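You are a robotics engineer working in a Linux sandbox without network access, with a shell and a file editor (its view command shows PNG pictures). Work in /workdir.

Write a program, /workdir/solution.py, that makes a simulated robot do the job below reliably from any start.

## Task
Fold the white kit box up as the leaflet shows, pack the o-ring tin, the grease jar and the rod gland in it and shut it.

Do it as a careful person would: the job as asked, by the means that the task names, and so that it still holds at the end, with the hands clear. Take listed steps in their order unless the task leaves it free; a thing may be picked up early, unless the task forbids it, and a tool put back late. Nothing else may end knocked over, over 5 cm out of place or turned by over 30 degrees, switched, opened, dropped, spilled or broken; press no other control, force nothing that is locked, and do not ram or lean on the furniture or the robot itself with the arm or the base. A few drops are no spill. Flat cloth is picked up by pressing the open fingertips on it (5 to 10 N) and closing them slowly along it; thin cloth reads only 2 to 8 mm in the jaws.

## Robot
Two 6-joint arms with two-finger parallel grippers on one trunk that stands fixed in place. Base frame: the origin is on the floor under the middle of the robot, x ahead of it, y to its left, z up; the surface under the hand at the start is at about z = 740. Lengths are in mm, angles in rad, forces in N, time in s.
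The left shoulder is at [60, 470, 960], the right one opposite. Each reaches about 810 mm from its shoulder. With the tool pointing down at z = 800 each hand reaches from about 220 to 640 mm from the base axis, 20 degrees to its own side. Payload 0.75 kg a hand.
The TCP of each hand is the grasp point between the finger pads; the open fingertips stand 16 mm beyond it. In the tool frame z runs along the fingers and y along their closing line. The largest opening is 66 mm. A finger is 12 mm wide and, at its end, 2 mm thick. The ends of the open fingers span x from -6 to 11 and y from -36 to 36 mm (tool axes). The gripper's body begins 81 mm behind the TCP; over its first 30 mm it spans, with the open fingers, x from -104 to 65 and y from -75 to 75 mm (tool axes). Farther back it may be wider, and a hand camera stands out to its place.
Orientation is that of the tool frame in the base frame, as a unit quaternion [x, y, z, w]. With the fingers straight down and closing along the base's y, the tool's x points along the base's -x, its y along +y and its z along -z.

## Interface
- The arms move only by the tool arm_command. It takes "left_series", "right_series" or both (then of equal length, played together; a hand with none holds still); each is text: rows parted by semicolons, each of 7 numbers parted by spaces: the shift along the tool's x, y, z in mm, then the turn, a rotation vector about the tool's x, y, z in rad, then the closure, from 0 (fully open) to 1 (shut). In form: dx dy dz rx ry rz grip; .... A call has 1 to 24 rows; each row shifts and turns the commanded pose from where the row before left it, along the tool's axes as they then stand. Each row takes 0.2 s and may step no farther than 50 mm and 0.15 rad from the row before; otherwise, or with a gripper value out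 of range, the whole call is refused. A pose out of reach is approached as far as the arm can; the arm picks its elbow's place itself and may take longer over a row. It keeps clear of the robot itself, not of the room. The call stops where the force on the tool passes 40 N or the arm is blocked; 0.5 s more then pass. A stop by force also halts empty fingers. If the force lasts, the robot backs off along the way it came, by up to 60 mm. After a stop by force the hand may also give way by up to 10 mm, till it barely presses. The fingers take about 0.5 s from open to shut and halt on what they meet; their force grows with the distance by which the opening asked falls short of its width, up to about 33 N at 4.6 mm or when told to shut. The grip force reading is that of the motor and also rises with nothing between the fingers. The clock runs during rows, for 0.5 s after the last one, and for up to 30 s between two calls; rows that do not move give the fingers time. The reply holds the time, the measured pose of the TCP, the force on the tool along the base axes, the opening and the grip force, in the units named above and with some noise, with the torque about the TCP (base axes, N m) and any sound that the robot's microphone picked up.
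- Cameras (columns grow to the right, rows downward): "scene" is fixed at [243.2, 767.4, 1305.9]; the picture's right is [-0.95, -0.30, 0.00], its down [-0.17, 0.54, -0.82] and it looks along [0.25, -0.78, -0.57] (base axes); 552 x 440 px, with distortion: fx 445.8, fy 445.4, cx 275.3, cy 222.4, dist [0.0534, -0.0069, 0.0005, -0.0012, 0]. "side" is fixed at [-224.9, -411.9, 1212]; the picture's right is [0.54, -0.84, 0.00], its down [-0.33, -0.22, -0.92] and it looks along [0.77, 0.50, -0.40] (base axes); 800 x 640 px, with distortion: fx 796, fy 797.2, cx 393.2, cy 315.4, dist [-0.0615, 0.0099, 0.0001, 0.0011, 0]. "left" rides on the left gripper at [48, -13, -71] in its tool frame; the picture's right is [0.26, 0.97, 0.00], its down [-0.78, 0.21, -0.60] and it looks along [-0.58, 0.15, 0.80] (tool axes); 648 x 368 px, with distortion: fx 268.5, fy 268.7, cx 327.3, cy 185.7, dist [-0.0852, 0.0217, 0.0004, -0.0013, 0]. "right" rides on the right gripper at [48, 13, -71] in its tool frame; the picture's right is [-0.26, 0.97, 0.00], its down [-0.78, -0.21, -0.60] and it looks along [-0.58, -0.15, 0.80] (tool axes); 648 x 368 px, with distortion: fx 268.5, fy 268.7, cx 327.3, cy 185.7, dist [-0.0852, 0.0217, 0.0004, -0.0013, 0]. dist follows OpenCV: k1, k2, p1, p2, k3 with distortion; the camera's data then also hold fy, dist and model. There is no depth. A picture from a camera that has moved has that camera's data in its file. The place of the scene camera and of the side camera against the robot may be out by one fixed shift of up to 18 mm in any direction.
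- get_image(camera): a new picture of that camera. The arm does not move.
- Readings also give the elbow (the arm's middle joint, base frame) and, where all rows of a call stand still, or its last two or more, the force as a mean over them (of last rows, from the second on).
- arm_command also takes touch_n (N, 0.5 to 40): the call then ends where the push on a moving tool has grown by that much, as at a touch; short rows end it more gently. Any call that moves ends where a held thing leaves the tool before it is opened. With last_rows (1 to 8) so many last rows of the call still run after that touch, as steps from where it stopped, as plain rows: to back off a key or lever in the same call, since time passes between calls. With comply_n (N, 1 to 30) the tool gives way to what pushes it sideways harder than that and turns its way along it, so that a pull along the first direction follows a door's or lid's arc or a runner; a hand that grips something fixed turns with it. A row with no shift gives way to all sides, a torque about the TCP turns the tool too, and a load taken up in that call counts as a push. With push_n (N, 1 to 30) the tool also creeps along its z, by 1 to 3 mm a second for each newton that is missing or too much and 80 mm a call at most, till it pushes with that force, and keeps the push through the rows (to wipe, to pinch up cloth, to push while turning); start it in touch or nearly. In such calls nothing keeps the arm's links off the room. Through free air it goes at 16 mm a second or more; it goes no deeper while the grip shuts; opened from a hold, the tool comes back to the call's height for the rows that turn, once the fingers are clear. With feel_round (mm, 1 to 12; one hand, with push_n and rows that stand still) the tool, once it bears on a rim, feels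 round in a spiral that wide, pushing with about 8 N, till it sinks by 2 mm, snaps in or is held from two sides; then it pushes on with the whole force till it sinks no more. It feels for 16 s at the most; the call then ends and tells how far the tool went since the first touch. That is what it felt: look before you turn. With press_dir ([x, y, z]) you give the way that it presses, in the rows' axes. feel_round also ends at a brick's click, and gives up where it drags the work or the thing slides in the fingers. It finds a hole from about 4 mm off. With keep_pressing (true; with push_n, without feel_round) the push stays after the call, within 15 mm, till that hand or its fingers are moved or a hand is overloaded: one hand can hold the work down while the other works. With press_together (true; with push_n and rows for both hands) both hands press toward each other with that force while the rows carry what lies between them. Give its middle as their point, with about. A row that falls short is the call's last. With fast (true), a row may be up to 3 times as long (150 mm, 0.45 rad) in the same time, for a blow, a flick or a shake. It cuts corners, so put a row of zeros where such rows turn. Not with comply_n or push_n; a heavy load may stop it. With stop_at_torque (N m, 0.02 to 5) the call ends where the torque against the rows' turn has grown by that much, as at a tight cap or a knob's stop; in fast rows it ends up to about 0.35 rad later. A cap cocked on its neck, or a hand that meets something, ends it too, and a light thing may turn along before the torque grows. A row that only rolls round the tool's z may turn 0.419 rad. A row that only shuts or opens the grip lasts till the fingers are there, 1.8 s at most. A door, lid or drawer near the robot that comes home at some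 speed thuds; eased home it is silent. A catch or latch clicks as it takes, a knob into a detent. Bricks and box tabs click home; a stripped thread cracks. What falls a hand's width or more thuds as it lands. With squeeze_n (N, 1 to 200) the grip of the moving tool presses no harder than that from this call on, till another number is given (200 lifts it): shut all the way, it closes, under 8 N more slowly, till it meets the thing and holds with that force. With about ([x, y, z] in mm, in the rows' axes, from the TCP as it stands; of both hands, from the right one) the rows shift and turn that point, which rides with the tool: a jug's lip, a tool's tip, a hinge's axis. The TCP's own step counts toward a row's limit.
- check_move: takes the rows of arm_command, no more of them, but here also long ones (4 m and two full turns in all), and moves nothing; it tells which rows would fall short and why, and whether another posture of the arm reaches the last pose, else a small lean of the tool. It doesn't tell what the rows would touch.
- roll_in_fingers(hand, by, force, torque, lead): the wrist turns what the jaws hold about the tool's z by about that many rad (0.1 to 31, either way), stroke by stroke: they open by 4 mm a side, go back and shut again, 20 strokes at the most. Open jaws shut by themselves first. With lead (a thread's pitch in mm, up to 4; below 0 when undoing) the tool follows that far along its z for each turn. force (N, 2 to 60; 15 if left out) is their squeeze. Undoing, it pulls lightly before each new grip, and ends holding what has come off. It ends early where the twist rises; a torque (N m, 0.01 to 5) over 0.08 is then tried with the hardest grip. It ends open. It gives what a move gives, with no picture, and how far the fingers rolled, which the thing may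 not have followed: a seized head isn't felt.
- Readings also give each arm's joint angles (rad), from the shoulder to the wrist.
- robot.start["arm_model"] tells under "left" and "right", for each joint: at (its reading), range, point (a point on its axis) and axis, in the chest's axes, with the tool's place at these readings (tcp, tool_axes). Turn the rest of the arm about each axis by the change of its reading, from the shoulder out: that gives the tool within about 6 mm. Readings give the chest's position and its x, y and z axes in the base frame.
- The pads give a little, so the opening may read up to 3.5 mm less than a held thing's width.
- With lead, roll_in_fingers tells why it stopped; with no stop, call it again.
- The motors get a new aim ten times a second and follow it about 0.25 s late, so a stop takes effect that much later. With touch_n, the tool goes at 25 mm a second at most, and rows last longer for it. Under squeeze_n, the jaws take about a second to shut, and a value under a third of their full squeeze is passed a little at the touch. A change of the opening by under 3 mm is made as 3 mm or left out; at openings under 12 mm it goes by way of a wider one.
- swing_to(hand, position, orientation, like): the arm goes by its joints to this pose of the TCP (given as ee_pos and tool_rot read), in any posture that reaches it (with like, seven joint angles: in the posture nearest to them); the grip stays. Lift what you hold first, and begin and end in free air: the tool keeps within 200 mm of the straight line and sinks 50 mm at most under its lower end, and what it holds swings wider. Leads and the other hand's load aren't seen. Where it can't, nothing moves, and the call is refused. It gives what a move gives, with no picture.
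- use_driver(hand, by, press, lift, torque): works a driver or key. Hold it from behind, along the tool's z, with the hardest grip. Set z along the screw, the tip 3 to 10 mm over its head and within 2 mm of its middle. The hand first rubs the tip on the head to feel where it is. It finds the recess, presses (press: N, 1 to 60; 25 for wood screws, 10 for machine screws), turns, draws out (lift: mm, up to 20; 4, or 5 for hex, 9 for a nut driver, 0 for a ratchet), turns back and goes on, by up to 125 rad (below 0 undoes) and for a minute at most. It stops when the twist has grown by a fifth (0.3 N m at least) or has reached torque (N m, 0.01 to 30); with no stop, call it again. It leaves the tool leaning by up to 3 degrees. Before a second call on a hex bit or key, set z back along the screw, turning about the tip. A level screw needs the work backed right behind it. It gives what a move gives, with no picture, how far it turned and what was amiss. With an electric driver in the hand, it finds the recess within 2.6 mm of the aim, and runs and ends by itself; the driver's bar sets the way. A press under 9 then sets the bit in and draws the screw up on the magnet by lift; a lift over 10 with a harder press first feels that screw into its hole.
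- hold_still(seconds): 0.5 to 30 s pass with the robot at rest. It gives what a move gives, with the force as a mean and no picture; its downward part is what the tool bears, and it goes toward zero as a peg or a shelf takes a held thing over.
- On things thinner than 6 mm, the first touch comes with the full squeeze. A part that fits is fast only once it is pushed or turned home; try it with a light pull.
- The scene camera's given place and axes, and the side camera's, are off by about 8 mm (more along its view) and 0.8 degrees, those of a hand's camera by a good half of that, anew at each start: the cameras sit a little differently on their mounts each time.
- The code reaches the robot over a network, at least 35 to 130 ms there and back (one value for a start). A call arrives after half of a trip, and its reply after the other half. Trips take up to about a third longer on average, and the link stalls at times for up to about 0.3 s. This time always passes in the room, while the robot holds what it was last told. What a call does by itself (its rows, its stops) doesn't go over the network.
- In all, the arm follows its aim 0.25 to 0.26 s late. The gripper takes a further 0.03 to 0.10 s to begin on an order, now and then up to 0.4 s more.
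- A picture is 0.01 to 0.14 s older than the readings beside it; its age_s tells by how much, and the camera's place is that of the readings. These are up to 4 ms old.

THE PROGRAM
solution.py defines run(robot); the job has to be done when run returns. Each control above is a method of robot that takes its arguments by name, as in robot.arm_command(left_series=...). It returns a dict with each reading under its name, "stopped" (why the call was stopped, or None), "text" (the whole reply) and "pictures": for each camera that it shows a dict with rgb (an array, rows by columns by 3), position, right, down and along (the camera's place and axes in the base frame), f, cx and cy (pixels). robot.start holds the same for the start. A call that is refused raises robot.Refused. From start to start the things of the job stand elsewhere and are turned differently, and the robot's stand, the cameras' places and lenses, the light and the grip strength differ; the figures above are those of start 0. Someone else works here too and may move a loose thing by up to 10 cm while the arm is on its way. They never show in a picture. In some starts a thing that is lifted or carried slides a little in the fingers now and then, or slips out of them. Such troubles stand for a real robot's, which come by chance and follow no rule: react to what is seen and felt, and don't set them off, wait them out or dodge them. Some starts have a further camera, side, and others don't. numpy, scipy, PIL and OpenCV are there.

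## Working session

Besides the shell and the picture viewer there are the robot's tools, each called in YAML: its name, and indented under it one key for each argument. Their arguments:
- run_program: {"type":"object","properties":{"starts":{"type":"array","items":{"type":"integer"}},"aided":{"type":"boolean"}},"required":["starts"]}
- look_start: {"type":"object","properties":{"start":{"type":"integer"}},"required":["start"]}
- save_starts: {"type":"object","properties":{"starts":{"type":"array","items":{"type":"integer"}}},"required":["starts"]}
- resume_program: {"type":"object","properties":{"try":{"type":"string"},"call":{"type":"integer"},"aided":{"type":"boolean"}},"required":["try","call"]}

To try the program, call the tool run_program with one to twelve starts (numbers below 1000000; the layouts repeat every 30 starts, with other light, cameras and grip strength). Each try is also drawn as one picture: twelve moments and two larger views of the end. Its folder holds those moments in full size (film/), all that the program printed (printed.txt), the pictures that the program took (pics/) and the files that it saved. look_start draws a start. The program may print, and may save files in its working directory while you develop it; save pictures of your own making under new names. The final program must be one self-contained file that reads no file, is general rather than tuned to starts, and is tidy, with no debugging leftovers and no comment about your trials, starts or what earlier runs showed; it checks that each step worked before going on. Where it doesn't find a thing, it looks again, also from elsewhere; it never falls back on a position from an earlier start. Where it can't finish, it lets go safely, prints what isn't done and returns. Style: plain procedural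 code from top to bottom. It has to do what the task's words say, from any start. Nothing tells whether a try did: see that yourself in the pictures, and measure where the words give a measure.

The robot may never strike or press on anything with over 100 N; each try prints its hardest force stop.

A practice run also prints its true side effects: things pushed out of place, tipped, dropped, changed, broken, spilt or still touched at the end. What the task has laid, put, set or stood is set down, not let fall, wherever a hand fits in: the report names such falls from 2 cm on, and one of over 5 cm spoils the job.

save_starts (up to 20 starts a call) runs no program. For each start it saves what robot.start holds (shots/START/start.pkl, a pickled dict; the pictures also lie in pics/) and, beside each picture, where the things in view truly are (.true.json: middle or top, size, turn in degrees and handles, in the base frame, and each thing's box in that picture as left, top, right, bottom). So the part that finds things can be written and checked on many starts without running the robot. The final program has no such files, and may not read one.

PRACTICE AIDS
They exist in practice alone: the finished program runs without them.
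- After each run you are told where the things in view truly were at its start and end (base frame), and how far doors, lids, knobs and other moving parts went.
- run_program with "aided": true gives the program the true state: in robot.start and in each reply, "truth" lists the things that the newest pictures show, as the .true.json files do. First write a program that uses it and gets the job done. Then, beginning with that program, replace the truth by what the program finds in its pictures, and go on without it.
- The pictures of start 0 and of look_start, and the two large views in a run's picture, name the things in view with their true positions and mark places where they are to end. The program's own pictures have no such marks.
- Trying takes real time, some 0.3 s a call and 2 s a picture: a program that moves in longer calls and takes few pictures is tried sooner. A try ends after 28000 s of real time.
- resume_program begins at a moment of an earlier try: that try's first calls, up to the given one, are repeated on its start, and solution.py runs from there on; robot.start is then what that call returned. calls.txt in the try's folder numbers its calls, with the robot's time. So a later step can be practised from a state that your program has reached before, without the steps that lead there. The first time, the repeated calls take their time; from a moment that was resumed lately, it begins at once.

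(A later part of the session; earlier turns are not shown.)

```bash
cd /workdir && sed -n 1,420p src/e_steps.py
```

```text
# ---------------------------------------------------------------- moves that many steps share

# Where the hands wait, with the box in view between their open fingers.
READY = {'left': pose(leaning(-80, 3, -15), (330, 320, 1050)), 'right': pose(leaning(58, 9, 25), (282, -210, 1005))}

# Where on the table (x, y, turn) the arms reach best for each part of the job.
NEAR_SIDE_PLACE, FAR_SIDE_PLACE, FRONT_PLACE = (435, 40, 0), (343, 28, 0), (370, 25, 0)
LID_PLACE, PACKING_PLACE = (355, 55, -15), (365, -10, -15)


def until(done, step, what, tries=4):
    """Do a step and look, as often as it takes to work."""
    for _ in range(tries):
        if done():
            return
        try:
            step()
        except Failed as reason:
            print('%s: %s; trying again' % (what, reason))
            let_go()
        look()
    if not done():
        raise GiveUp(what)


def withdraw(*hands):
    """Straight up, then to the waiting poses."""
    for hand in hands:
        move(hand, [raised(S.goal[hand], max(15, TABLE + 120 - S.goal[hand][2, 3]))], 20)
    travel({hand: READY[hand] for hand in hands}, OPEN)


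def let_go():
    """Loosen the jaws and draw the hands back out of whatever they were doing."""
    for _ in range(3):
        try:
            busy = [hand for hand in HANDS if np.linalg.norm(S.goal[hand][:3, 3] - READY[hand][:3, 3]) > 20]
            for hand in busy:
                play({hand: [row(tool(hand), S.opening[hand])]}, yielding=True)
                if S.reply[hand + '_opening'] > 0.5:
                    jaws(hand, min(OPEN, S.reply[hand + '_opening'] + 14), squeeze_n=200)
                move(hand, [backed(S.goal[hand], 55)], 12)
            if busy:
                withdraw(*busy)
            return
        except Failed as reason:
            print('drawing back: %s' % reason)


def come_down(hand, T, opening):
    travel({hand: raised(T, max(20, TABLE + 120 - T[2, 3]))}, opening)
    glance(hand)
    move(hand, [T], 20)


def smooth(keys, step=6):
    """Rows that lead through key rows in small steps."""
    path = [keys[0]]
    for (A, opening_a, force_a), (B, opening_b, force_b) in zip(keys, keys[1:]):
        poses = line(A, B, step, 0.08)
        for T, u in zip(poses, np.arange(1, len(poses) + 1) / len(poses)):
            path.append(row(T, opening_a + (opening_b - opening_a) * u, force_a + (force_b - force_a) * u))
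    return path


def from_box(path):
    return [row(S.box @ T, opening, S.box[:3, :3] @ force) for T, opening, force in path]


def here(hand):
    return row(inverse(S.box) @ S.goal[hand], S.opening[hand])


def work(hand, path, brace=0.0, yielding=False):
    """Follow rows given in the box frame. With brace, the hand that holds the box down leans against the push."""
    paths = {hand: from_box(path)}
    if brace:
        helper = other(hand)
        S.drift[helper] = np.zeros(6)
        paths[helper] = [row(S.goal[helper], S.opening[helper], -S.pressure * UP - brace * force * (1, 1, 0))
                         for _, _, force in paths[hand]]
    play(paths, yielding)


def tip_at(R, point):
    return pose(R, np.asarray(point, float) - R @ TIP)


def on_card(R, x, y):
    """The pose at which the shut fingertips touch flat card with their lowest corner."""
    return tip_at(R, (x, y, CARD + abs(R[2, 0]) * TIP_WIDTH / 2 + abs(R[2, 1]) * 2.1))


def hold_down(hand, T, force):
    """Press the shut fingertips on the card at a pose in the box frame."""
    T = S.box @ T
    come_down(hand, raised(T, 10), 0)
    play({hand: [row(raised(T, z), 0) for z in (6, 3, 0)] + [row(T, 0, -force * k * UP) for k in (0.2, 0.5, 1, 1)]})
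    S.pressure, S.anchor = force, apply(tool(hand), TIP)


def follow(hand):
    """The box goes where the fingertips that hold it down have gone."""
    tip = apply(tool(hand), TIP)
    S.box, S.anchor = shift(*(tip - S.anchor)[:2]) @ S.box, tip


def pinch(hand, what, least, most):
    if not least <= jaws(hand, 0) <= most:
        raise Failed('the jaws missed the %s' % what)


def cramped(T):
    """By how much the hand's body at a low pose comes too near the robot's own front."""
    corners = [(x, s * y, z) for x, y, z in ((65, 22, -66), (65, 22, -92), (32, 75, -81), (-32, 75, -81)) for s in (1, -1)]
    return max(0, 205 - apply(T, corners)[:, 0].min())


def lies_at(place, within=12):
    off = between(on_table(*place), S.box)
    return np.linalg.norm(off[3:]) < within and abs(off[2]) < within / 200


# ---------------------------------------------------------------- sliding the blank

def places_toward(place):
    a, b = box_state(), np.array([np.radians(place[2]), *place[:2]])
    count = int(max(np.linalg.norm(b[1:] - a[1:]) / 10, abs(b[0] - a[0]) * 25)) + 3
    return [box_at(state) for state in np.linspace(a, a + 1.08 * (b - a), count)]


def dragging_poses(hand, places):
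    """Poses of a fingertip that rides on the blank through places, at a spot that the arm reaches well."""
    def riding(point, tilt):
        return raised(on_card(leaning(heading(hand, point), tilt), *point[:2]), TABLE)

    def least_tilt(point):
        return next((tilt for tilt in range(40) if stretch(hand, riding(point, tilt)) < 510), 40)

    choices = []
    for x in (0, -55, 55):
        for y in ((-115, -60, -170) if hand == 'right' else (200, 150, 260)):
            points = np.array([apply(B, (x, y, 0)) for B in places])
            tilts = np.linspace(least_tilt(points[0]), least_tilt(points[-1]), len(points))
            poses = [riding(point, tilt) for point, tilt in zip(points, tilts)]
            far = max(0, max(stretch(hand, T) for T in poses) - 520)
            tight = max(cramped(T) for T in poses) + max(0, points[:, 0].max() - 520)
            choices.append((3 * len(choices) + tilts.max() + far + 3 * tight, poses))
    return min(choices, key=lambda choice: choice[0])[1]


def slide_blank(place):
    places, paths = places_toward(place), {}
    for hand in ('right', 'left'):
        poses = dragging_poses(hand, places)
        way = poses[-1][:3, 3] - poses[0][:3, 3]
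        force = -8 * UP + 3 * way / (np.linalg.norm(way) + 2)
        hold_down(hand, inverse(S.box) @ poses[0], 8)
        paths[hand] = [row(T, 0, force) for T in poses + poses[-1:]] + [row(poses[-1], 0, -6 * UP)]
    play(paths)
    S.box = places[-1]
    withdraw(*HANDS)


def blank_lies_at(place):
    """Whether the blank is where the next move needs it; if not, it is slid there, to be looked at again."""
    if lies_at(place):
        return True
    slide_blank(place)
    return False


# ---------------------------------------------------------------- the side walls

def hinge(point, outward, ahead, tilt, skew):
    """A crease of the floor, and how the open hand stands astride it: tilted along it toward ahead."""
    outward, ahead = np.array([*outward, 0.0]), np.array([*ahead, 0.0])
    return SimpleNamespace(point=np.array([*point, 0.0]), outward=outward, ahead=ahead, tilt=tilt, skew=skew,
                           outer=np.sign(np.cross(UP, ahead) @ outward))


def astride(crease, lean):
    """Tool axes astride a crease, leaning outward so that the outer finger is the lower."""
    return (rz(crease.skew * crease.outer) @ turn(np.cross(UP, crease.outward), lean)
            @ turn(np.cross(crease.ahead, UP), crease.tilt) @ pointing(-UP, np.cross(UP, crease.ahead)))


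def finger_corner(crease, R, offset):
    """From the TCP to the lower corner of the fingertip that stands at an offset outward."""
    corners = [R @ (TIP + (x, crease.outer * offset, 0)) for x in (-TIP_WIDTH / 2, TIP_WIDTH / 2)]
    return min(corners, key=lambda corner: corner[2])


def outer_tip(crease, r, z, lean, push=0.0, lift=0.0, opening=OPEN):
    """A row with the outer fingertip r out from the crease and z up, pushing inward and lifting."""
    R = astride(crease, lean)
    T = pose(R, crease.point + r * crease.outward + z * UP - finger_corner(crease, R, opening / 2))
    return row(T, opening, lift * UP - push * crease.outward)


def lever_up(s):
    """At each end of a side, one fingertip presses on the floor while the other bears on the cut edge.
    Turning both hands then bends the crease, so that the side stays a little off the table."""
    creases = {hand: hinge((s * SIDE_X, e * 74), (s, 0), (0, -e), 23 - e, 4) for hand, e in zip(HANDS, (1, -1))}

    def both(keys, yielding=False):
        play({hand: from_box([key(creases[hand], S.opening[hand]) for key in keys]) for hand in HANDS}, yielding)

    def closing_in(r, z, lean, push=0.0, down=0.0):
        return lambda crease, opening: outer_tip(crease, r, z, lean, push, -down, 57)

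    def levering(angle, z, down):
        def key(crease, opening):
            R = astride(crease, 2.8 - angle)
            return row(pose(R, crease.point + (-7 * s, 0, CARD + z) - finger_corner(crease, R, -28.5)), opening, -down * UP)
        return key

    for hand in HANDS:
        come_down(hand, S.box @ outer_tip(creases[hand], WALL + 6, 12, 6.5, opening=57)[0], 57)
    both([closing_in(WALL + 6, z, 6.5, 0, down) for z, down in ((7, 0), (3, 0), (0, 1), (0, 2))]
         + [closing_in(WALL + r, 0, 6.5, 2, 2) for r in (3, 0, -2, -3, -3)]
         + [closing_in(WALL - 3, 0, lean, 2, down) for lean, down in ((4.5, 2), (2.8, 4), (2.8, 8), (2.8, 13), (2.8, 13))])
    note('* down')
    for hand in HANDS:
        jaws(hand, 42, 1, squeeze_n=SQ)
    note('* pinched', [S.reply[hand + '_opening'] for hand in HANDS])
    for angles in (np.linspace(1, 21, 7), np.linspace(24, 34, 4)):
        both([levering(angle, 0, 13) for angle in angles], True)
        peek()
    wait(2)
    expect(side(s), 12)
    S.opening.update({hand: S.reply[hand + '_opening'] + 1 for hand in HANDS})
    note('* lever', S.opening)
    both([levering(34, z, down) for z, down in ((0, 6), (0, 0), (5, 0), (12, 0))], True)
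    for hand in HANDS:
        jaws(hand, OPEN, 1, squeeze_n=200)
    withdraw(*HANDS)


def fold_over(hand, crease, angle, weight, shove):
    """Push a side up from its angle and far past upright, so that it springs back to upright."""
    def over(a, lean, push, lift):
        r, z = 0.76 * WALL * polar(a)
        return outer_tip(crease, r, z + CARD, lean, push, lift, 30)

    if angle < 40:
        keys = [outer_tip(crease, WALL + 10, 12, 12), outer_tip(crease, WALL + 6, 2.5, 12),
                outer_tip(crease, WALL * 0.88, 2.5, 12), outer_tip(crease, WALL * 0.75, WALL * 0.3, 12, 2),
                outer_tip(crease, WALL * 0.4, WALL * 0.5, 12, 3, 0, 48)]
    else:
        r = WALL * polar(angle)[0]
        keys = [outer_tip(crease, r + 24, WALL * 0.6, 12), outer_tip(crease, r * 0.5 + 6, WALL * 0.6, 12, 2, 0, 48)]
    come_down(hand, S.box @ keys[0][0], OPEN)
    follow(other(hand))
    keys += [over(a, 12 + (a - 90) * 0.2, *(polar(a)[::-1] * a / 33)) for a in (90, 104, 118, 132)]
    work(hand, smooth(keys), 0.5)
    follow(other(hand))
    path = [over(132 + 18 * u, 21, shove, -4 - weight * u) for u in np.linspace(0, 1, 7)]
    work(hand, path, 0.5)
    wait(4)
    keys = [outer_tip(crease, r, z, lean, opening=opening) for r, z, lean, opening in
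            ((-WALL * 0.4, WALL * 0.65, 18, 30), (0, WALL * 0.8, 15, 30), (18, WALL * 0.8, 10, 40), (18, WALL + 25, 5, 40))]
    work(hand, smooth(path[-1:] + keys, 12), 0.3)


def stand_side(s):
    hand, angle = 'right' if s < 0 else 'left', S.angles[side(s)]
    if s < 0:
        crease, weight, shove = hinge((-SIDE_X, -20), (-1, 0), (0, 1), 20, 4), 12, 2.5
        hold_down('left', on_card(ry(-10) @ rx(-36) @ rz(115) @ DOWN, 35, 10), 16)
    else:
        crease, weight, shove = hinge((SIDE_X, 40), (1, 0), (0, -1), 38, 4), 10, 0
        hold_down('right', on_card(ry(-11) @ rx(34) @ rz(17) @ DOWN, -35, 10), 16)
    expect(side(s), 88, ear(s, 1), ear(s, -1))
    fold_over(hand, crease, angle, weight, shove)
    withdraw(hand, other(hand))


def raise_side(s):
    flat = S.angles[side(s)] < 7
    if blank_lies_at(NEAR_SIDE_PLACE if s < 0 else FRONT_PLACE if flat else FAR_SIDE_PLACE):
        lever_up(s) if flat else stand_side(s)


# ---------------------------------------------------------------- the ears

def edge_grip(name, angles, point, toward, flip):
    """The pose (box frame) that takes a panel by its faces at a point, the fingers pointing along it."""
    R = pointing(np.array([*toward, 0.0]), flip * UP)
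    return panel_pose(name, angles) @ pose(R, (*point, CARD / 2) - R[:, 0] * TIP[0])


def ear_grip(s, e, angle, radius, depth):
    angles = {side(s): min(S.angles[side(s)], 90), ear(s, e): angle}
    return edge_grip(ear(s, e), angles, (s * (147.5 - depth), e * (83.3 + radius)), (-s, 0), -e)


def take_from_above(hand, T, opening, what, least=0.8, most=5):
    T = S.box @ T
    come_down(hand, raised(T, 42), opening)
    move(hand, [T], 12)
    pinch(hand, what, least, most)


def turn_ear(s, e):
    if not blank_lies_at(FAR_SIDE_PLACE if s > 0 else FRONT_PLACE):
        return
    hand, helper = ('left', 'right') if e > 0 else ('right', 'left')
    y = -170 if e > 0 else 200
    hold_down(helper, on_card(S.box[:3, :3].T @ leaning(heading(helper, apply(S.box, (0, y, 0))), 10), 0, y), 12)
    angle = max(S.angles[ear(s, e)], -8 if s < 0 else -35)
    take_from_above(hand, ear_grip(s, e, angle, 45, 4), 58, 'ear')
    expect(ear(s, e), 89)
    work(hand, [row(ear_grip(s, e, a, 45, 4), 0) for a in np.linspace(angle, 157, int((157 - angle) / 8) + 2)])
    wait(4)
    work(hand, [row(ear_grip(s, e, a, 45, 4), 0) for a in np.linspace(157, 90, 9)])
    jaws(hand, 26)
    withdraw(hand, helper)


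# ---------------------------------------------------------------- the front wall

FRONT = hinge((0, -END_Y), (0, -1), (1, 0), 12, 0)
FRONT_PANELS = ('front wall', 'wall top', 'inner wall')


def hold_floor():
    hold_down('left', on_card(rx(-30) @ pointing(-UP, np.array([0.0, 1.0, 0.0])), 0, 40), 14)


def tip_tray():
    """Tip the tray forward by an ear: that bends the front wall's crease, and the wall then stays off the table."""
    grip = ear_grip(-1, -1, S.angles[ear(-1, -1)] - 3, 34, 16)
    take_from_above('right', grip, 36, 'ear')
    expect('front wall', 16)
    path = [about((0, -END_Y, CARD / 2), rx(a)) @ grip for a in np.linspace(0, 40, 12)]
    work('right', [row(T, 0, -2 * UP) for T in path])
    wait(1)
    work('right', [row(T, 0) for T in path[::-1]])
    jaws('right', 33)
    withdraw('right')


def stand_front_wall():
    """Slip a finger under the front wall and push it upright; it springs back half way."""
    crease = hinge((0, -END_Y), (0, -1), (1, 0), 12, 4)
    keys = [outer_tip(crease, *key) for key in ((122, 12, 12), (116, 6, 15), (98, 6, 20), (90, 28, 20), (68, 45, 20, 1),
                                                (30, 45, 12, 2), (0, 45, 6, 3))]
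    hold_floor()
    come_down('right', S.box @ keys[0][0], OPEN)
    expect('front wall', 47)
    work('right', smooth(keys, 8), 0.3)
    wait(1)
    keys = keys[-1:] + [outer_tip(crease, *key) for key in ((45, 45, 12), (80, 75, 12), (80, 125, 12), (160, 125, 20))]
    work('right', smooth(keys, 15), 0.3)
    withdraw('right', 'left')


def break_wall_top():
    """Take the inner wall by its faces and bend the crease at the top of the front wall."""
    def holding(wall, top, distance=37, opening=0, push=0.0):
        R = astride(FRONT, 90 - wall - top)
        r, z = 52.9 * polar(wall) + distance * polar(wall + top)
        T = pose(R, FRONT.point + r * FRONT.outward + (z + CARD / 2) * UP - R[:, 0] * TIP[0])
        return row(T, opening, -push * (polar(wall)[0] * FRONT.outward + polar(wall)[1] * UP))

    wall, top = S.angles['front wall'], S.angles['wall top']
    hold_floor()
    travel({'right': S.box @ holding(wall, top, 100)[0]}, 46)
    move('right', [S.box @ holding(wall, top)[0]])
    pinch('right', 'inner wall', 0.8, 5)
    expect('front wall', 37)
    expect('wall top', 48, 'inner wall')
    path = [holding(wall + (70 - wall) * u, top, push=12 * u) for u in (0.25, 0.5, 0.75, 1)]
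    path += [holding(70, top + (42 - top) * u, push=12) for u in np.linspace(0, 1, 8)]
    work('right', path + [holding(70 - 45 * u, 42 + 55 * u, push=12 - 9 * u) for u in np.linspace(0, 1, 9)], 0.3)
    wait(3)
    work('right', [holding(25 + 18 * u, 97 - 47 * u) for u in np.linspace(0, 1, 6)])
    jaws('right', 40)
    move('right', [S.box @ holding(43, 50, 97)[0]])
    withdraw('right', 'left')


def inner_tip(r, z, lean, opening, push=0.0, down=0.0):
    """A row with the inner fingertip r out from the front crease and z up."""
    R = astride(FRONT, lean)
    T = pose(R, FRONT.point + r * FRONT.outward + z * UP - R @ (TIP - (0, FRONT.outer * opening / 2, 0)))
    return row(T, opening, -down * UP - push * FRONT.outward)


def roll_inner_wall():
    """The inner finger rolls the inner wall over the ears while the outer one stands the front wall up."""
    hold_floor()
    travel({'right': S.box @ inner_tip(70, 120, 20, OPEN)[0]}, OPEN)
    move('right', [S.box @ inner_tip(70, 78, 20, OPEN)[0]], 20)
    follow('left')
    for name in FRONT_PANELS:
        expect(name, 90)
    keys = [inner_tip(*key) for key in ((70, 78, 20, OPEN), (20, 78, 20, OPEN, 1), (-15, 72, 20, OPEN, 2, 1),
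                                        (-38, 60, 22, 64, 1, 2))]
    work('right', smooth(keys), 0.3)
    keys = keys[-1:] + [inner_tip(*key) for key in ((-43, 50, 20, 57, 0, 3), (-41, 36, 12, 49, 0, 4))]
    work('right', smooth(keys, 3), 0.3)
    keys = keys[-1:] + [inner_tip(*key) for key in ((-33, 24, 5, 38, 0, 4), (-30, 14, 0, 33, 0, 2), (-31, 5, 0, 34, 0, 3))]
    work('right', smooth(keys, 3) + keys[-1:] * 2, yielding=True)
    withdraw('left')
    checkpoint('low')
    catch_tabs()


def straddle_front_wall():
    """Come down round both layers of a front wall whose tabs are not home."""
    keys = [inner_tip(-57, 5, 0, OPEN), inner_tip(-24, 5, 0, 34)]
    come_down('right', raised(S.box @ keys[0][0], 62), OPEN)
    move('right', [S.box @ keys[0][0]], 8)
    work('right', smooth(keys, 2), yielding=True)
    catch_tabs()
```

```bash
cd /workdir && sed -n 420,802p src/e_steps.py
```

```text
def catch_tabs():
    """Pinch the two layers together. As the jaws ease, the tabs sink into the floor's slots."""
    for name in FRONT_PANELS:
        expect(name, 90)
    for _ in range(5):
        if jaws('right', 0, 6) < 11:
            break
        jaws('right', S.reply['right_opening'] + 5)
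        wait(2)
    wait(2)
    for squeeze in (14, 8, 5, 3):
        closed = jaws('right', 0, 6, squeeze_n=squeeze) < 11
        note('* seat', closed, S.reply['right_opening'], S.reply['right_grip_force'], S.clicks)
    S.box = S.box @ shift(y=apply(inverse(S.box) @ tool('right'), TIP)[1] - WALL_Y)
    jaws('right', 26, squeeze_n=200)
    move('right', [raised(S.goal['right'], 85)])
    if closed and not S.clicks:
        seat_tabs()
    withdraw('right')


def seat_tabs():
    """Push on top of the front wall, harder and harder, till the tabs click home."""
    top = tip_at(leaning(90), (0, WALL_Y + 2, WALL + CARD + 1))
    travel({'right': S.box @ raised(top, 30)}, 0)
    work('right', [row(raised(top, z), 0) for z in (20, 12, 6, 3, 0)] + [row(top, 0, -4 * UP)])
    S.drift['right'][2] *= -0.7
    for down in (9, 13, 16, 19, 22):
        work('right', [row(top, 0, -down * UP)] * 2)
        note('* pressed', down, S.clicks)
        if S.clicks or np.linalg.norm(S.reply['right_wrist_force']) > 31:
            break


def latched():
    return S.clicks > 0 and S.angles['front wall'] > 80 and S.angles['wall top'] + S.angles['inner wall'] > 165


def fold_front_wall():
    wall, top = S.angles['front wall'], S.angles['wall top']
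    if wall > 75 and top + S.angles['inner wall'] > 115:
        straddle_front_wall()
    elif top > 30:
        roll_inner_wall()
    elif wall > 33:
        break_wall_top()
    elif wall > 9:
        stand_front_wall()
    else:
        tip_tray()


# ---------------------------------------------------------------- the back wall, the wings and the flap

def wall_grip(x, tilt):
    return tip_at(ry(-tilt) @ DOWN, (x, WALL_Y, 18))


def take_front_wall(hand, x, tilt):
    take_from_above(hand, wall_grip(x, tilt), 40, 'front wall', 5, 13)


def leave_front_wall(hand):
    jaws(hand, 33)
    withdraw(hand)


def carry_box(place):
    take_front_wall('right', 0, 12)
    target = on_table(*place) @ wall_grip(0, 12)
    move('right', [raised(S.goal['right'], 3), raised(target, 3), target], 12, 1)
    S.box = on_table(*place)
    leave_front_wall('right')


def raise_back_wall():
    """Tip the tray onto its back while the lid lies on the table; the back wall then stays well up."""
    take_front_wall('left', -15, 8)
    expect('back wall', 33, 'lid')
    path = [about((0, END_Y, CARD / 2), rx(-a)) @ wall_grip(-15, 8) for a in np.linspace(0, 92, 24)]
    work('left', [row(T, 0, -2 * UP) for T in path])
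    wait(3)
    work('left', [row(T, 0) for T in path[::-1]])
    leave_front_wall('left')


def lid_panel_grip(name, angle):
    angles = {**S.angles, name: angle}
    if name == 'lid flap':
        return edge_grip(name, angles, (0, 333), polar(-80), -1)
    s = 1 if name == wing(1) else -1
    return edge_grip(name, angles, (s * 129.5, 274), polar(-90 - s * np.interp(angle, (105, 140), (4, 26))), s)


def bend(name, farthest, rest):
    """Take a wing or the flap by its faces and bend it so far that it springs back to rest."""
    angle = S.angles[name]
    T = S.box @ lid_panel_grip(name, angle)
    travel({'left': pose(leaning(-90, 35), (390, 350, 1000))}, 46)
    travel({'left': backed(T, 60)})
    move('left', [T], 12)
    pinch('left', name, 0.8, 5)
    expect(name, rest)
    work('left', [row(lid_panel_grip(name, a), 0) for a in np.linspace(angle, farthest, int((farthest - angle) / 6) + 3)])
    wait(4)
    work('left', [row(lid_panel_grip(name, a), 0) for a in np.linspace(farthest, rest, 10)])
    jaws('left', 26)
    move('left', [backed(S.goal['left'], 70)], 20)


# name: how far it is bent, where it comes to rest, the least angle that will do
LID_BENDS = {wing(1): (168, 91, 85), wing(-1): (168, 91, 85), 'lid flap': (124, 70, 60)}


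def unbent():
    return [name for name, (_, _, least) in LID_BENDS.items() if S.angles[name] < least]


def bend_wings_and_flap():
    take_front_wall('right', 0, 12)
    for name in unbent():
        bend(name, *LID_BENDS[name][:2])
    travel({'left': pose(leaning(-90, 35), (390, 350, 1000))})
    travel({'left': READY['left']}, OPEN)
    leave_front_wall('right')


# ---------------------------------------------------------------- the tin, the jar and the gland

def item_grip(point, direction, tilt):
    """The right hand's pose round an item that stands on point (x, y, z), the fingertips just clear of the ground."""
    R = leaning(direction, tilt)
    return pose(R, np.asarray(point, float) + 11 * UP - R @ (TIP[0], 0, 9))


def best_grip(name):
    """Direction and tilt: as upright as the reach allows, with the fingers clear of the other items."""
    point, choices = S.items[name], []
    for swing in (0, 20, -20, 40, -40, 60, -60, 80, -80):
        direction = heading('right', point) + swing
        fingers = [point[:2] + r * polar(direction + 90) for r in (-42, 42)]
        room = min(np.linalg.norm(f - p[:2]) - ITEMS[n][0] / 2 for f in fingers for n, p in S.items.items() if n != name)
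        for tilt in range(8, 45, 4):
            T = item_grip(point, direction, tilt)
            strain = max(0, 20 - room) + max(0, stretch('right', T) - 570) + cramped(T)
            choices.append((abs(swing) / 20 + tilt / 2 + strain, direction, tilt))
    return min(choices)[1:]


def pick_up(name):
    """Take an item in the right hand and lift it a little; gives the hand's tilt."""
    for _ in range(4):
        point = S.items[name]
        direction, tilt = best_grip(name)
        travel({'right': raised(item_grip(point, direction, tilt), 90)}, OPEN)
        find_item_below(name)
        if np.linalg.norm(S.items[name] - point) < 15:
            break
    T = item_grip(S.items[name], direction, tilt)
    move('right', [raised(T, 50), T], 12)
    if abs(jaws('right', 0, 5) - ITEMS[name][0] + 1.5) > 5:
        raise Failed('the jaws missed the %s' % name)
    return tilt


def put_down(name, point, direction, tilt, height):
    """Carry the held item at a height above the table and set it on a point."""
    T = item_grip(point, direction, tilt)
    move('right', [raised(S.goal['right'], height)])
    travel({'right': raised(T, height - (point[2] - TABLE))})
    if S.reply['right_opening'] < ITEMS[name][0] - 8:
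        raise Failed('the %s slipped out' % name)
    move('right', [raised(T, 10)])
    move('right', [raised(T, -1)], 4, 1)
    jaws('right', min(OPEN, ITEMS[name][0] + 11))
    S.items[name] = np.array(point, float)
    move('right', [raised(T, 75)])


def too_far(point):
    return stretch('right', item_grip(point, heading('right', point), 8)) > 570


def in_the_way(name):
    point, margin = S.items[name], ITEMS[name][0] / 2 + 10
    swept = [apply(inverse(B), point) for B in places_toward(NEAR_SIDE_PLACE)]
    return point[1] > -205 - margin or any(abs(p[0]) < 150 + margin and p[1] > -202 - margin for p in swept)


def parking_place(name):
    """A bare spot on the table beside the work, clear of the other items."""
    choices = []
    for x in range(320, 600, 15):
        for y in range(-262, -400, -15):
            point = np.array([x, y, TABLE])
            room = min(np.linalg.norm(point - p) for n, p in S.items.items() if n != name)
            cost = np.linalg.norm(point - S.items[name]) / 30 + max(0, 95 - room)
            choices.append((cost + 100 * too_far(point + (15, 0, 0)) + 100 * (1 - bare_table(name, point)), x, y))
    return np.array([*min(choices)[1:], TABLE])


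def park(name):
    point = parking_place(name)
    tilt = pick_up(name)
    directions = heading('right', point) + np.arange(0, 90, 10)
    wrists = np.degrees([backward('right', item_grip(point, direction, tilt))[3:5] for direction in directions])
    put_down(name, point, directions[np.argmax((abs(wrists[:, 0]) < 95) & (wrists[:, 1] > 24))], tilt, 36)


def in_box(name):
    x, y, _ = apply(inverse(S.box), S.items[name])
    return abs(x) < 85 and abs(y) < 75


def pack(name):
    if too_far(S.items[name]):
        park(name)
    else:
        tilt = pick_up(name)
        put_down(name, apply(S.box, (*ITEMS[name][2], CARD)), np.degrees(box_state()[0]), tilt, 75)
    withdraw('right')


# ---------------------------------------------------------------- shutting

BACK = hinge((0, END_Y), (0, 1), (1, 0), 0, 0)
FACING_FRONT = rx(46) @ rz(-90) @ DOWN


def lean_over(lid):
    return min(68, 90 - lid + 17 * polar(lid)[1])


def behind_lid(wall, lid, reach, lean, push=0.0):
    """A row with the left hand's upper fingertip behind the lid, at a reach from its crease."""
    _, y, z = apply(panel_pose('lid', {'back wall': wall, 'lid': lid}), (0, 139.4 + reach, -1))
    across, rise = OPEN * polar(lean)
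    return outer_tip(BACK, y - END_Y + across, z - rise, lean, push)


def over_lid(lid, push=0.0, down=0.0):
    """A row with the left hand astride the lid's crease: one fingertip behind the back wall, one on the lid."""
    return outer_tip(BACK, CARD / 2, 36, lean_over(lid), push, -down)


def before_front(y, z):
    """The right hand's pose with both open fingertips toward the front wall."""
    return S.box @ tip_at(FACING_FRONT, (0, y, z))


def on_flap(lid, flap, push=0.0):
    """A row with the upper corners of the right hand's open fingertips on the flap."""
    point = apply(panel_pose('lid flap', {'back wall': 90, 'lid': lid, 'lid flap': flap}), (0, 329, 0))
    return row(tip_at(FACING_FRONT, point - FACING_FRONT[:, 0] * TIP_WIDTH / 2), OPEN, (0, push, 0))


def swing_lid_over():
    """The left hand stands the back wall up and lowers the lid most of the way, while the right one backs the box."""
    wall, lid = S.angles['back wall'], S.angles['lid']
    stop = before_front(-89, 36)
    travel({'right': raised(backed(stop, 40), 40)}, OPEN)
    move('right', [backed(stop, 15), stop], 10)
    reach = 135 if lid < 20 else 42
    start = S.box @ behind_lid(wall - 900 / (reach + WALL), lid, reach, 68)[0]
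    travel({'left': pose(leaning(-90, 35), (390, 380, 1000))}, OPEN)
    travel({'left': backed(start, 55)})
    move('left', [start])
    for name in ('back wall', 'lid', 'lid flap', wing(1), wing(-1)):
        expect(name, 90)
    work('left', [behind_lid(wall + (90 - wall) * u, lid, reach + (52 - reach) * u ** 2, 68 + (lean_over(lid) - 68) * u, 3 * u)
                  for u in np.linspace(0, 1, 22)])
    peek()
    work('left', smooth([here('left')] + [over_lid(a, 2, 3) for a in np.linspace(max(30, min(lid + 5, 69)), 69, 10)], 4))
    S.pressure = 3


def tuck_flap():
    """The right fingertips bend the flap inward and draw it down behind the front wall; the left hand backs the box."""
    move('right', [before_front(-122, 42), before_front(-122, 92)], 10)
    peek()
    work('right', [on_flap(69, a, max(0, a - 70) / 11) for a in np.linspace(52, 110, 13)], 0.7)
    peek()
    play({'left': from_box([over_lid(a, 3, 4) for a in np.linspace(69, 80, 9)]),
          'right': from_box([on_flap(a, 110, 3.5) for a in np.linspace(69, 77.5, 9)])})
    peek()
    play({'left': from_box([over_lid(81, 3 - k, 7) for k in np.linspace(0, 3, 9)]),
          'right': from_box(smooth([on_flap(77.5, 110, 3.5), row(inverse(S.box) @ before_front(-100, 68), OPEN)], 4))})
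    work('left', [over_lid(a, 0, 8) for a in (82, 84, 84)])
    lag = tool('left')[2, 3] - S.goal['left'][2, 3]
    note('* lag', lag)
    peek()
    if lag > 2:
        raise Failed('the flap does not go in')


def shut_lid():
    swing_lid_over()
    checkpoint('over')
    tuck_flap()
    work('left', [over_lid(a, 0, 9) for a in (86, 88, 90, 90)])
    wait(3)
    peek()
    move('left', [backed(S.goal['left'], 40)], 5)
    move('right', [backed(S.goal['right'], 30)])
    withdraw('left', 'right')


# ---------------------------------------------------------------- the job

def begin(robot):
    S.robot, S.reply, S.clicks = robot, robot.start, 0
    S.errors, S.box, S.items = np.zeros(24), None, {}
    S.doubt = np.diag(np.r_[np.tile([0.03, 0.015, 0.02, 0.06, 0.035, 0.04, 0.01, 0.01, 0.005, 6, 6, 6], 2), 0, 0, 0] ** 2)
    S.angles, S.unsure = {name: 0.0 for name in PANELS}, set()
    S.drift, S.command, S.goal, S.trust, S.opening, S.mount = {}, {}, {}, {}, {}, {}
    for hand in HANDS:
        start_afresh(hand)
        S.command[hand], S.trust[hand], S.opening[hand] = pose(DOWN, S.command[hand][:3, 3]), 2, OPEN


def clear_the_way():
    def blocking():
        return [name for name in ITEMS if in_the_way(name) or too_far(S.items[name])]

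    def park_next():
        park(min(blocking(), key=lambda name: S.items[name][1]))
        withdraw('right')
        find_items()

    find_items()
    until(lambda: not blocking(), park_next, 'making room for the blank', 7)


def fold_tray():
    until(lambda: lies_at(NEAR_SIDE_PLACE), lambda: slide_blank(NEAR_SIDE_PLACE), 'sliding the blank into reach')
    calibrate(FINE_VIEWS)
    checkpoint('fine')
    for s in (-1, 1):
        until(lambda: S.angles[side(s)] > 82, lambda: raise_side(s), 'folding up the ' + side(s), 12)
    checkpoint('sides')
    for s in (1, -1):
        for e in (1, -1):
            until(lambda: S.angles[ear(s, e)] > 78, lambda: turn_ear(s, e), 'turning in the ' + ear(s, e), 7)
    checkpoint('ears')
    until(latched, fold_front_wall, 'rolling the front wall', 13)
    checkpoint('front')


def fold_lid():
    until(lambda: lies_at(LID_PLACE), lambda: carry_box(LID_PLACE), 'moving the box into reach')
    until(lambda: S.angles['back wall'] > 26, raise_back_wall, 'folding up the back wall')
    checkpoint('back')
    until(lambda: not unbent(), bend_wings_and_flap, 'folding in the wings and the flap')
    checkpoint('lid')


def pack_and_shut():
    until(lambda: lies_at(PACKING_PLACE), lambda: carry_box(PACKING_PLACE), 'moving the box to the items')
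    for name in ITEMS:
        def pack_and_check():
            find_items()
            pack(name)
            find_items()
        until(lambda: in_box(name), pack_and_check, 'packing the ' + name, 5)
    checkpoint('packed')
    until(lambda: S.angles['back wall'] > 82 and S.angles['lid'] > 85, shut_lid, 'shutting the lid')


def run(robot):
    begin(robot)
    try:
        survey()
        checkpoint('coarse')
        clear_the_way()
        fold_tray()
        fold_lid()
        pack_and_shut()
        print('The box is folded, packed and shut.')
    except (Failed, GiveUp) as reason:
        let_go()
        print('Not done: %s, and the steps after it.' % reason)
```

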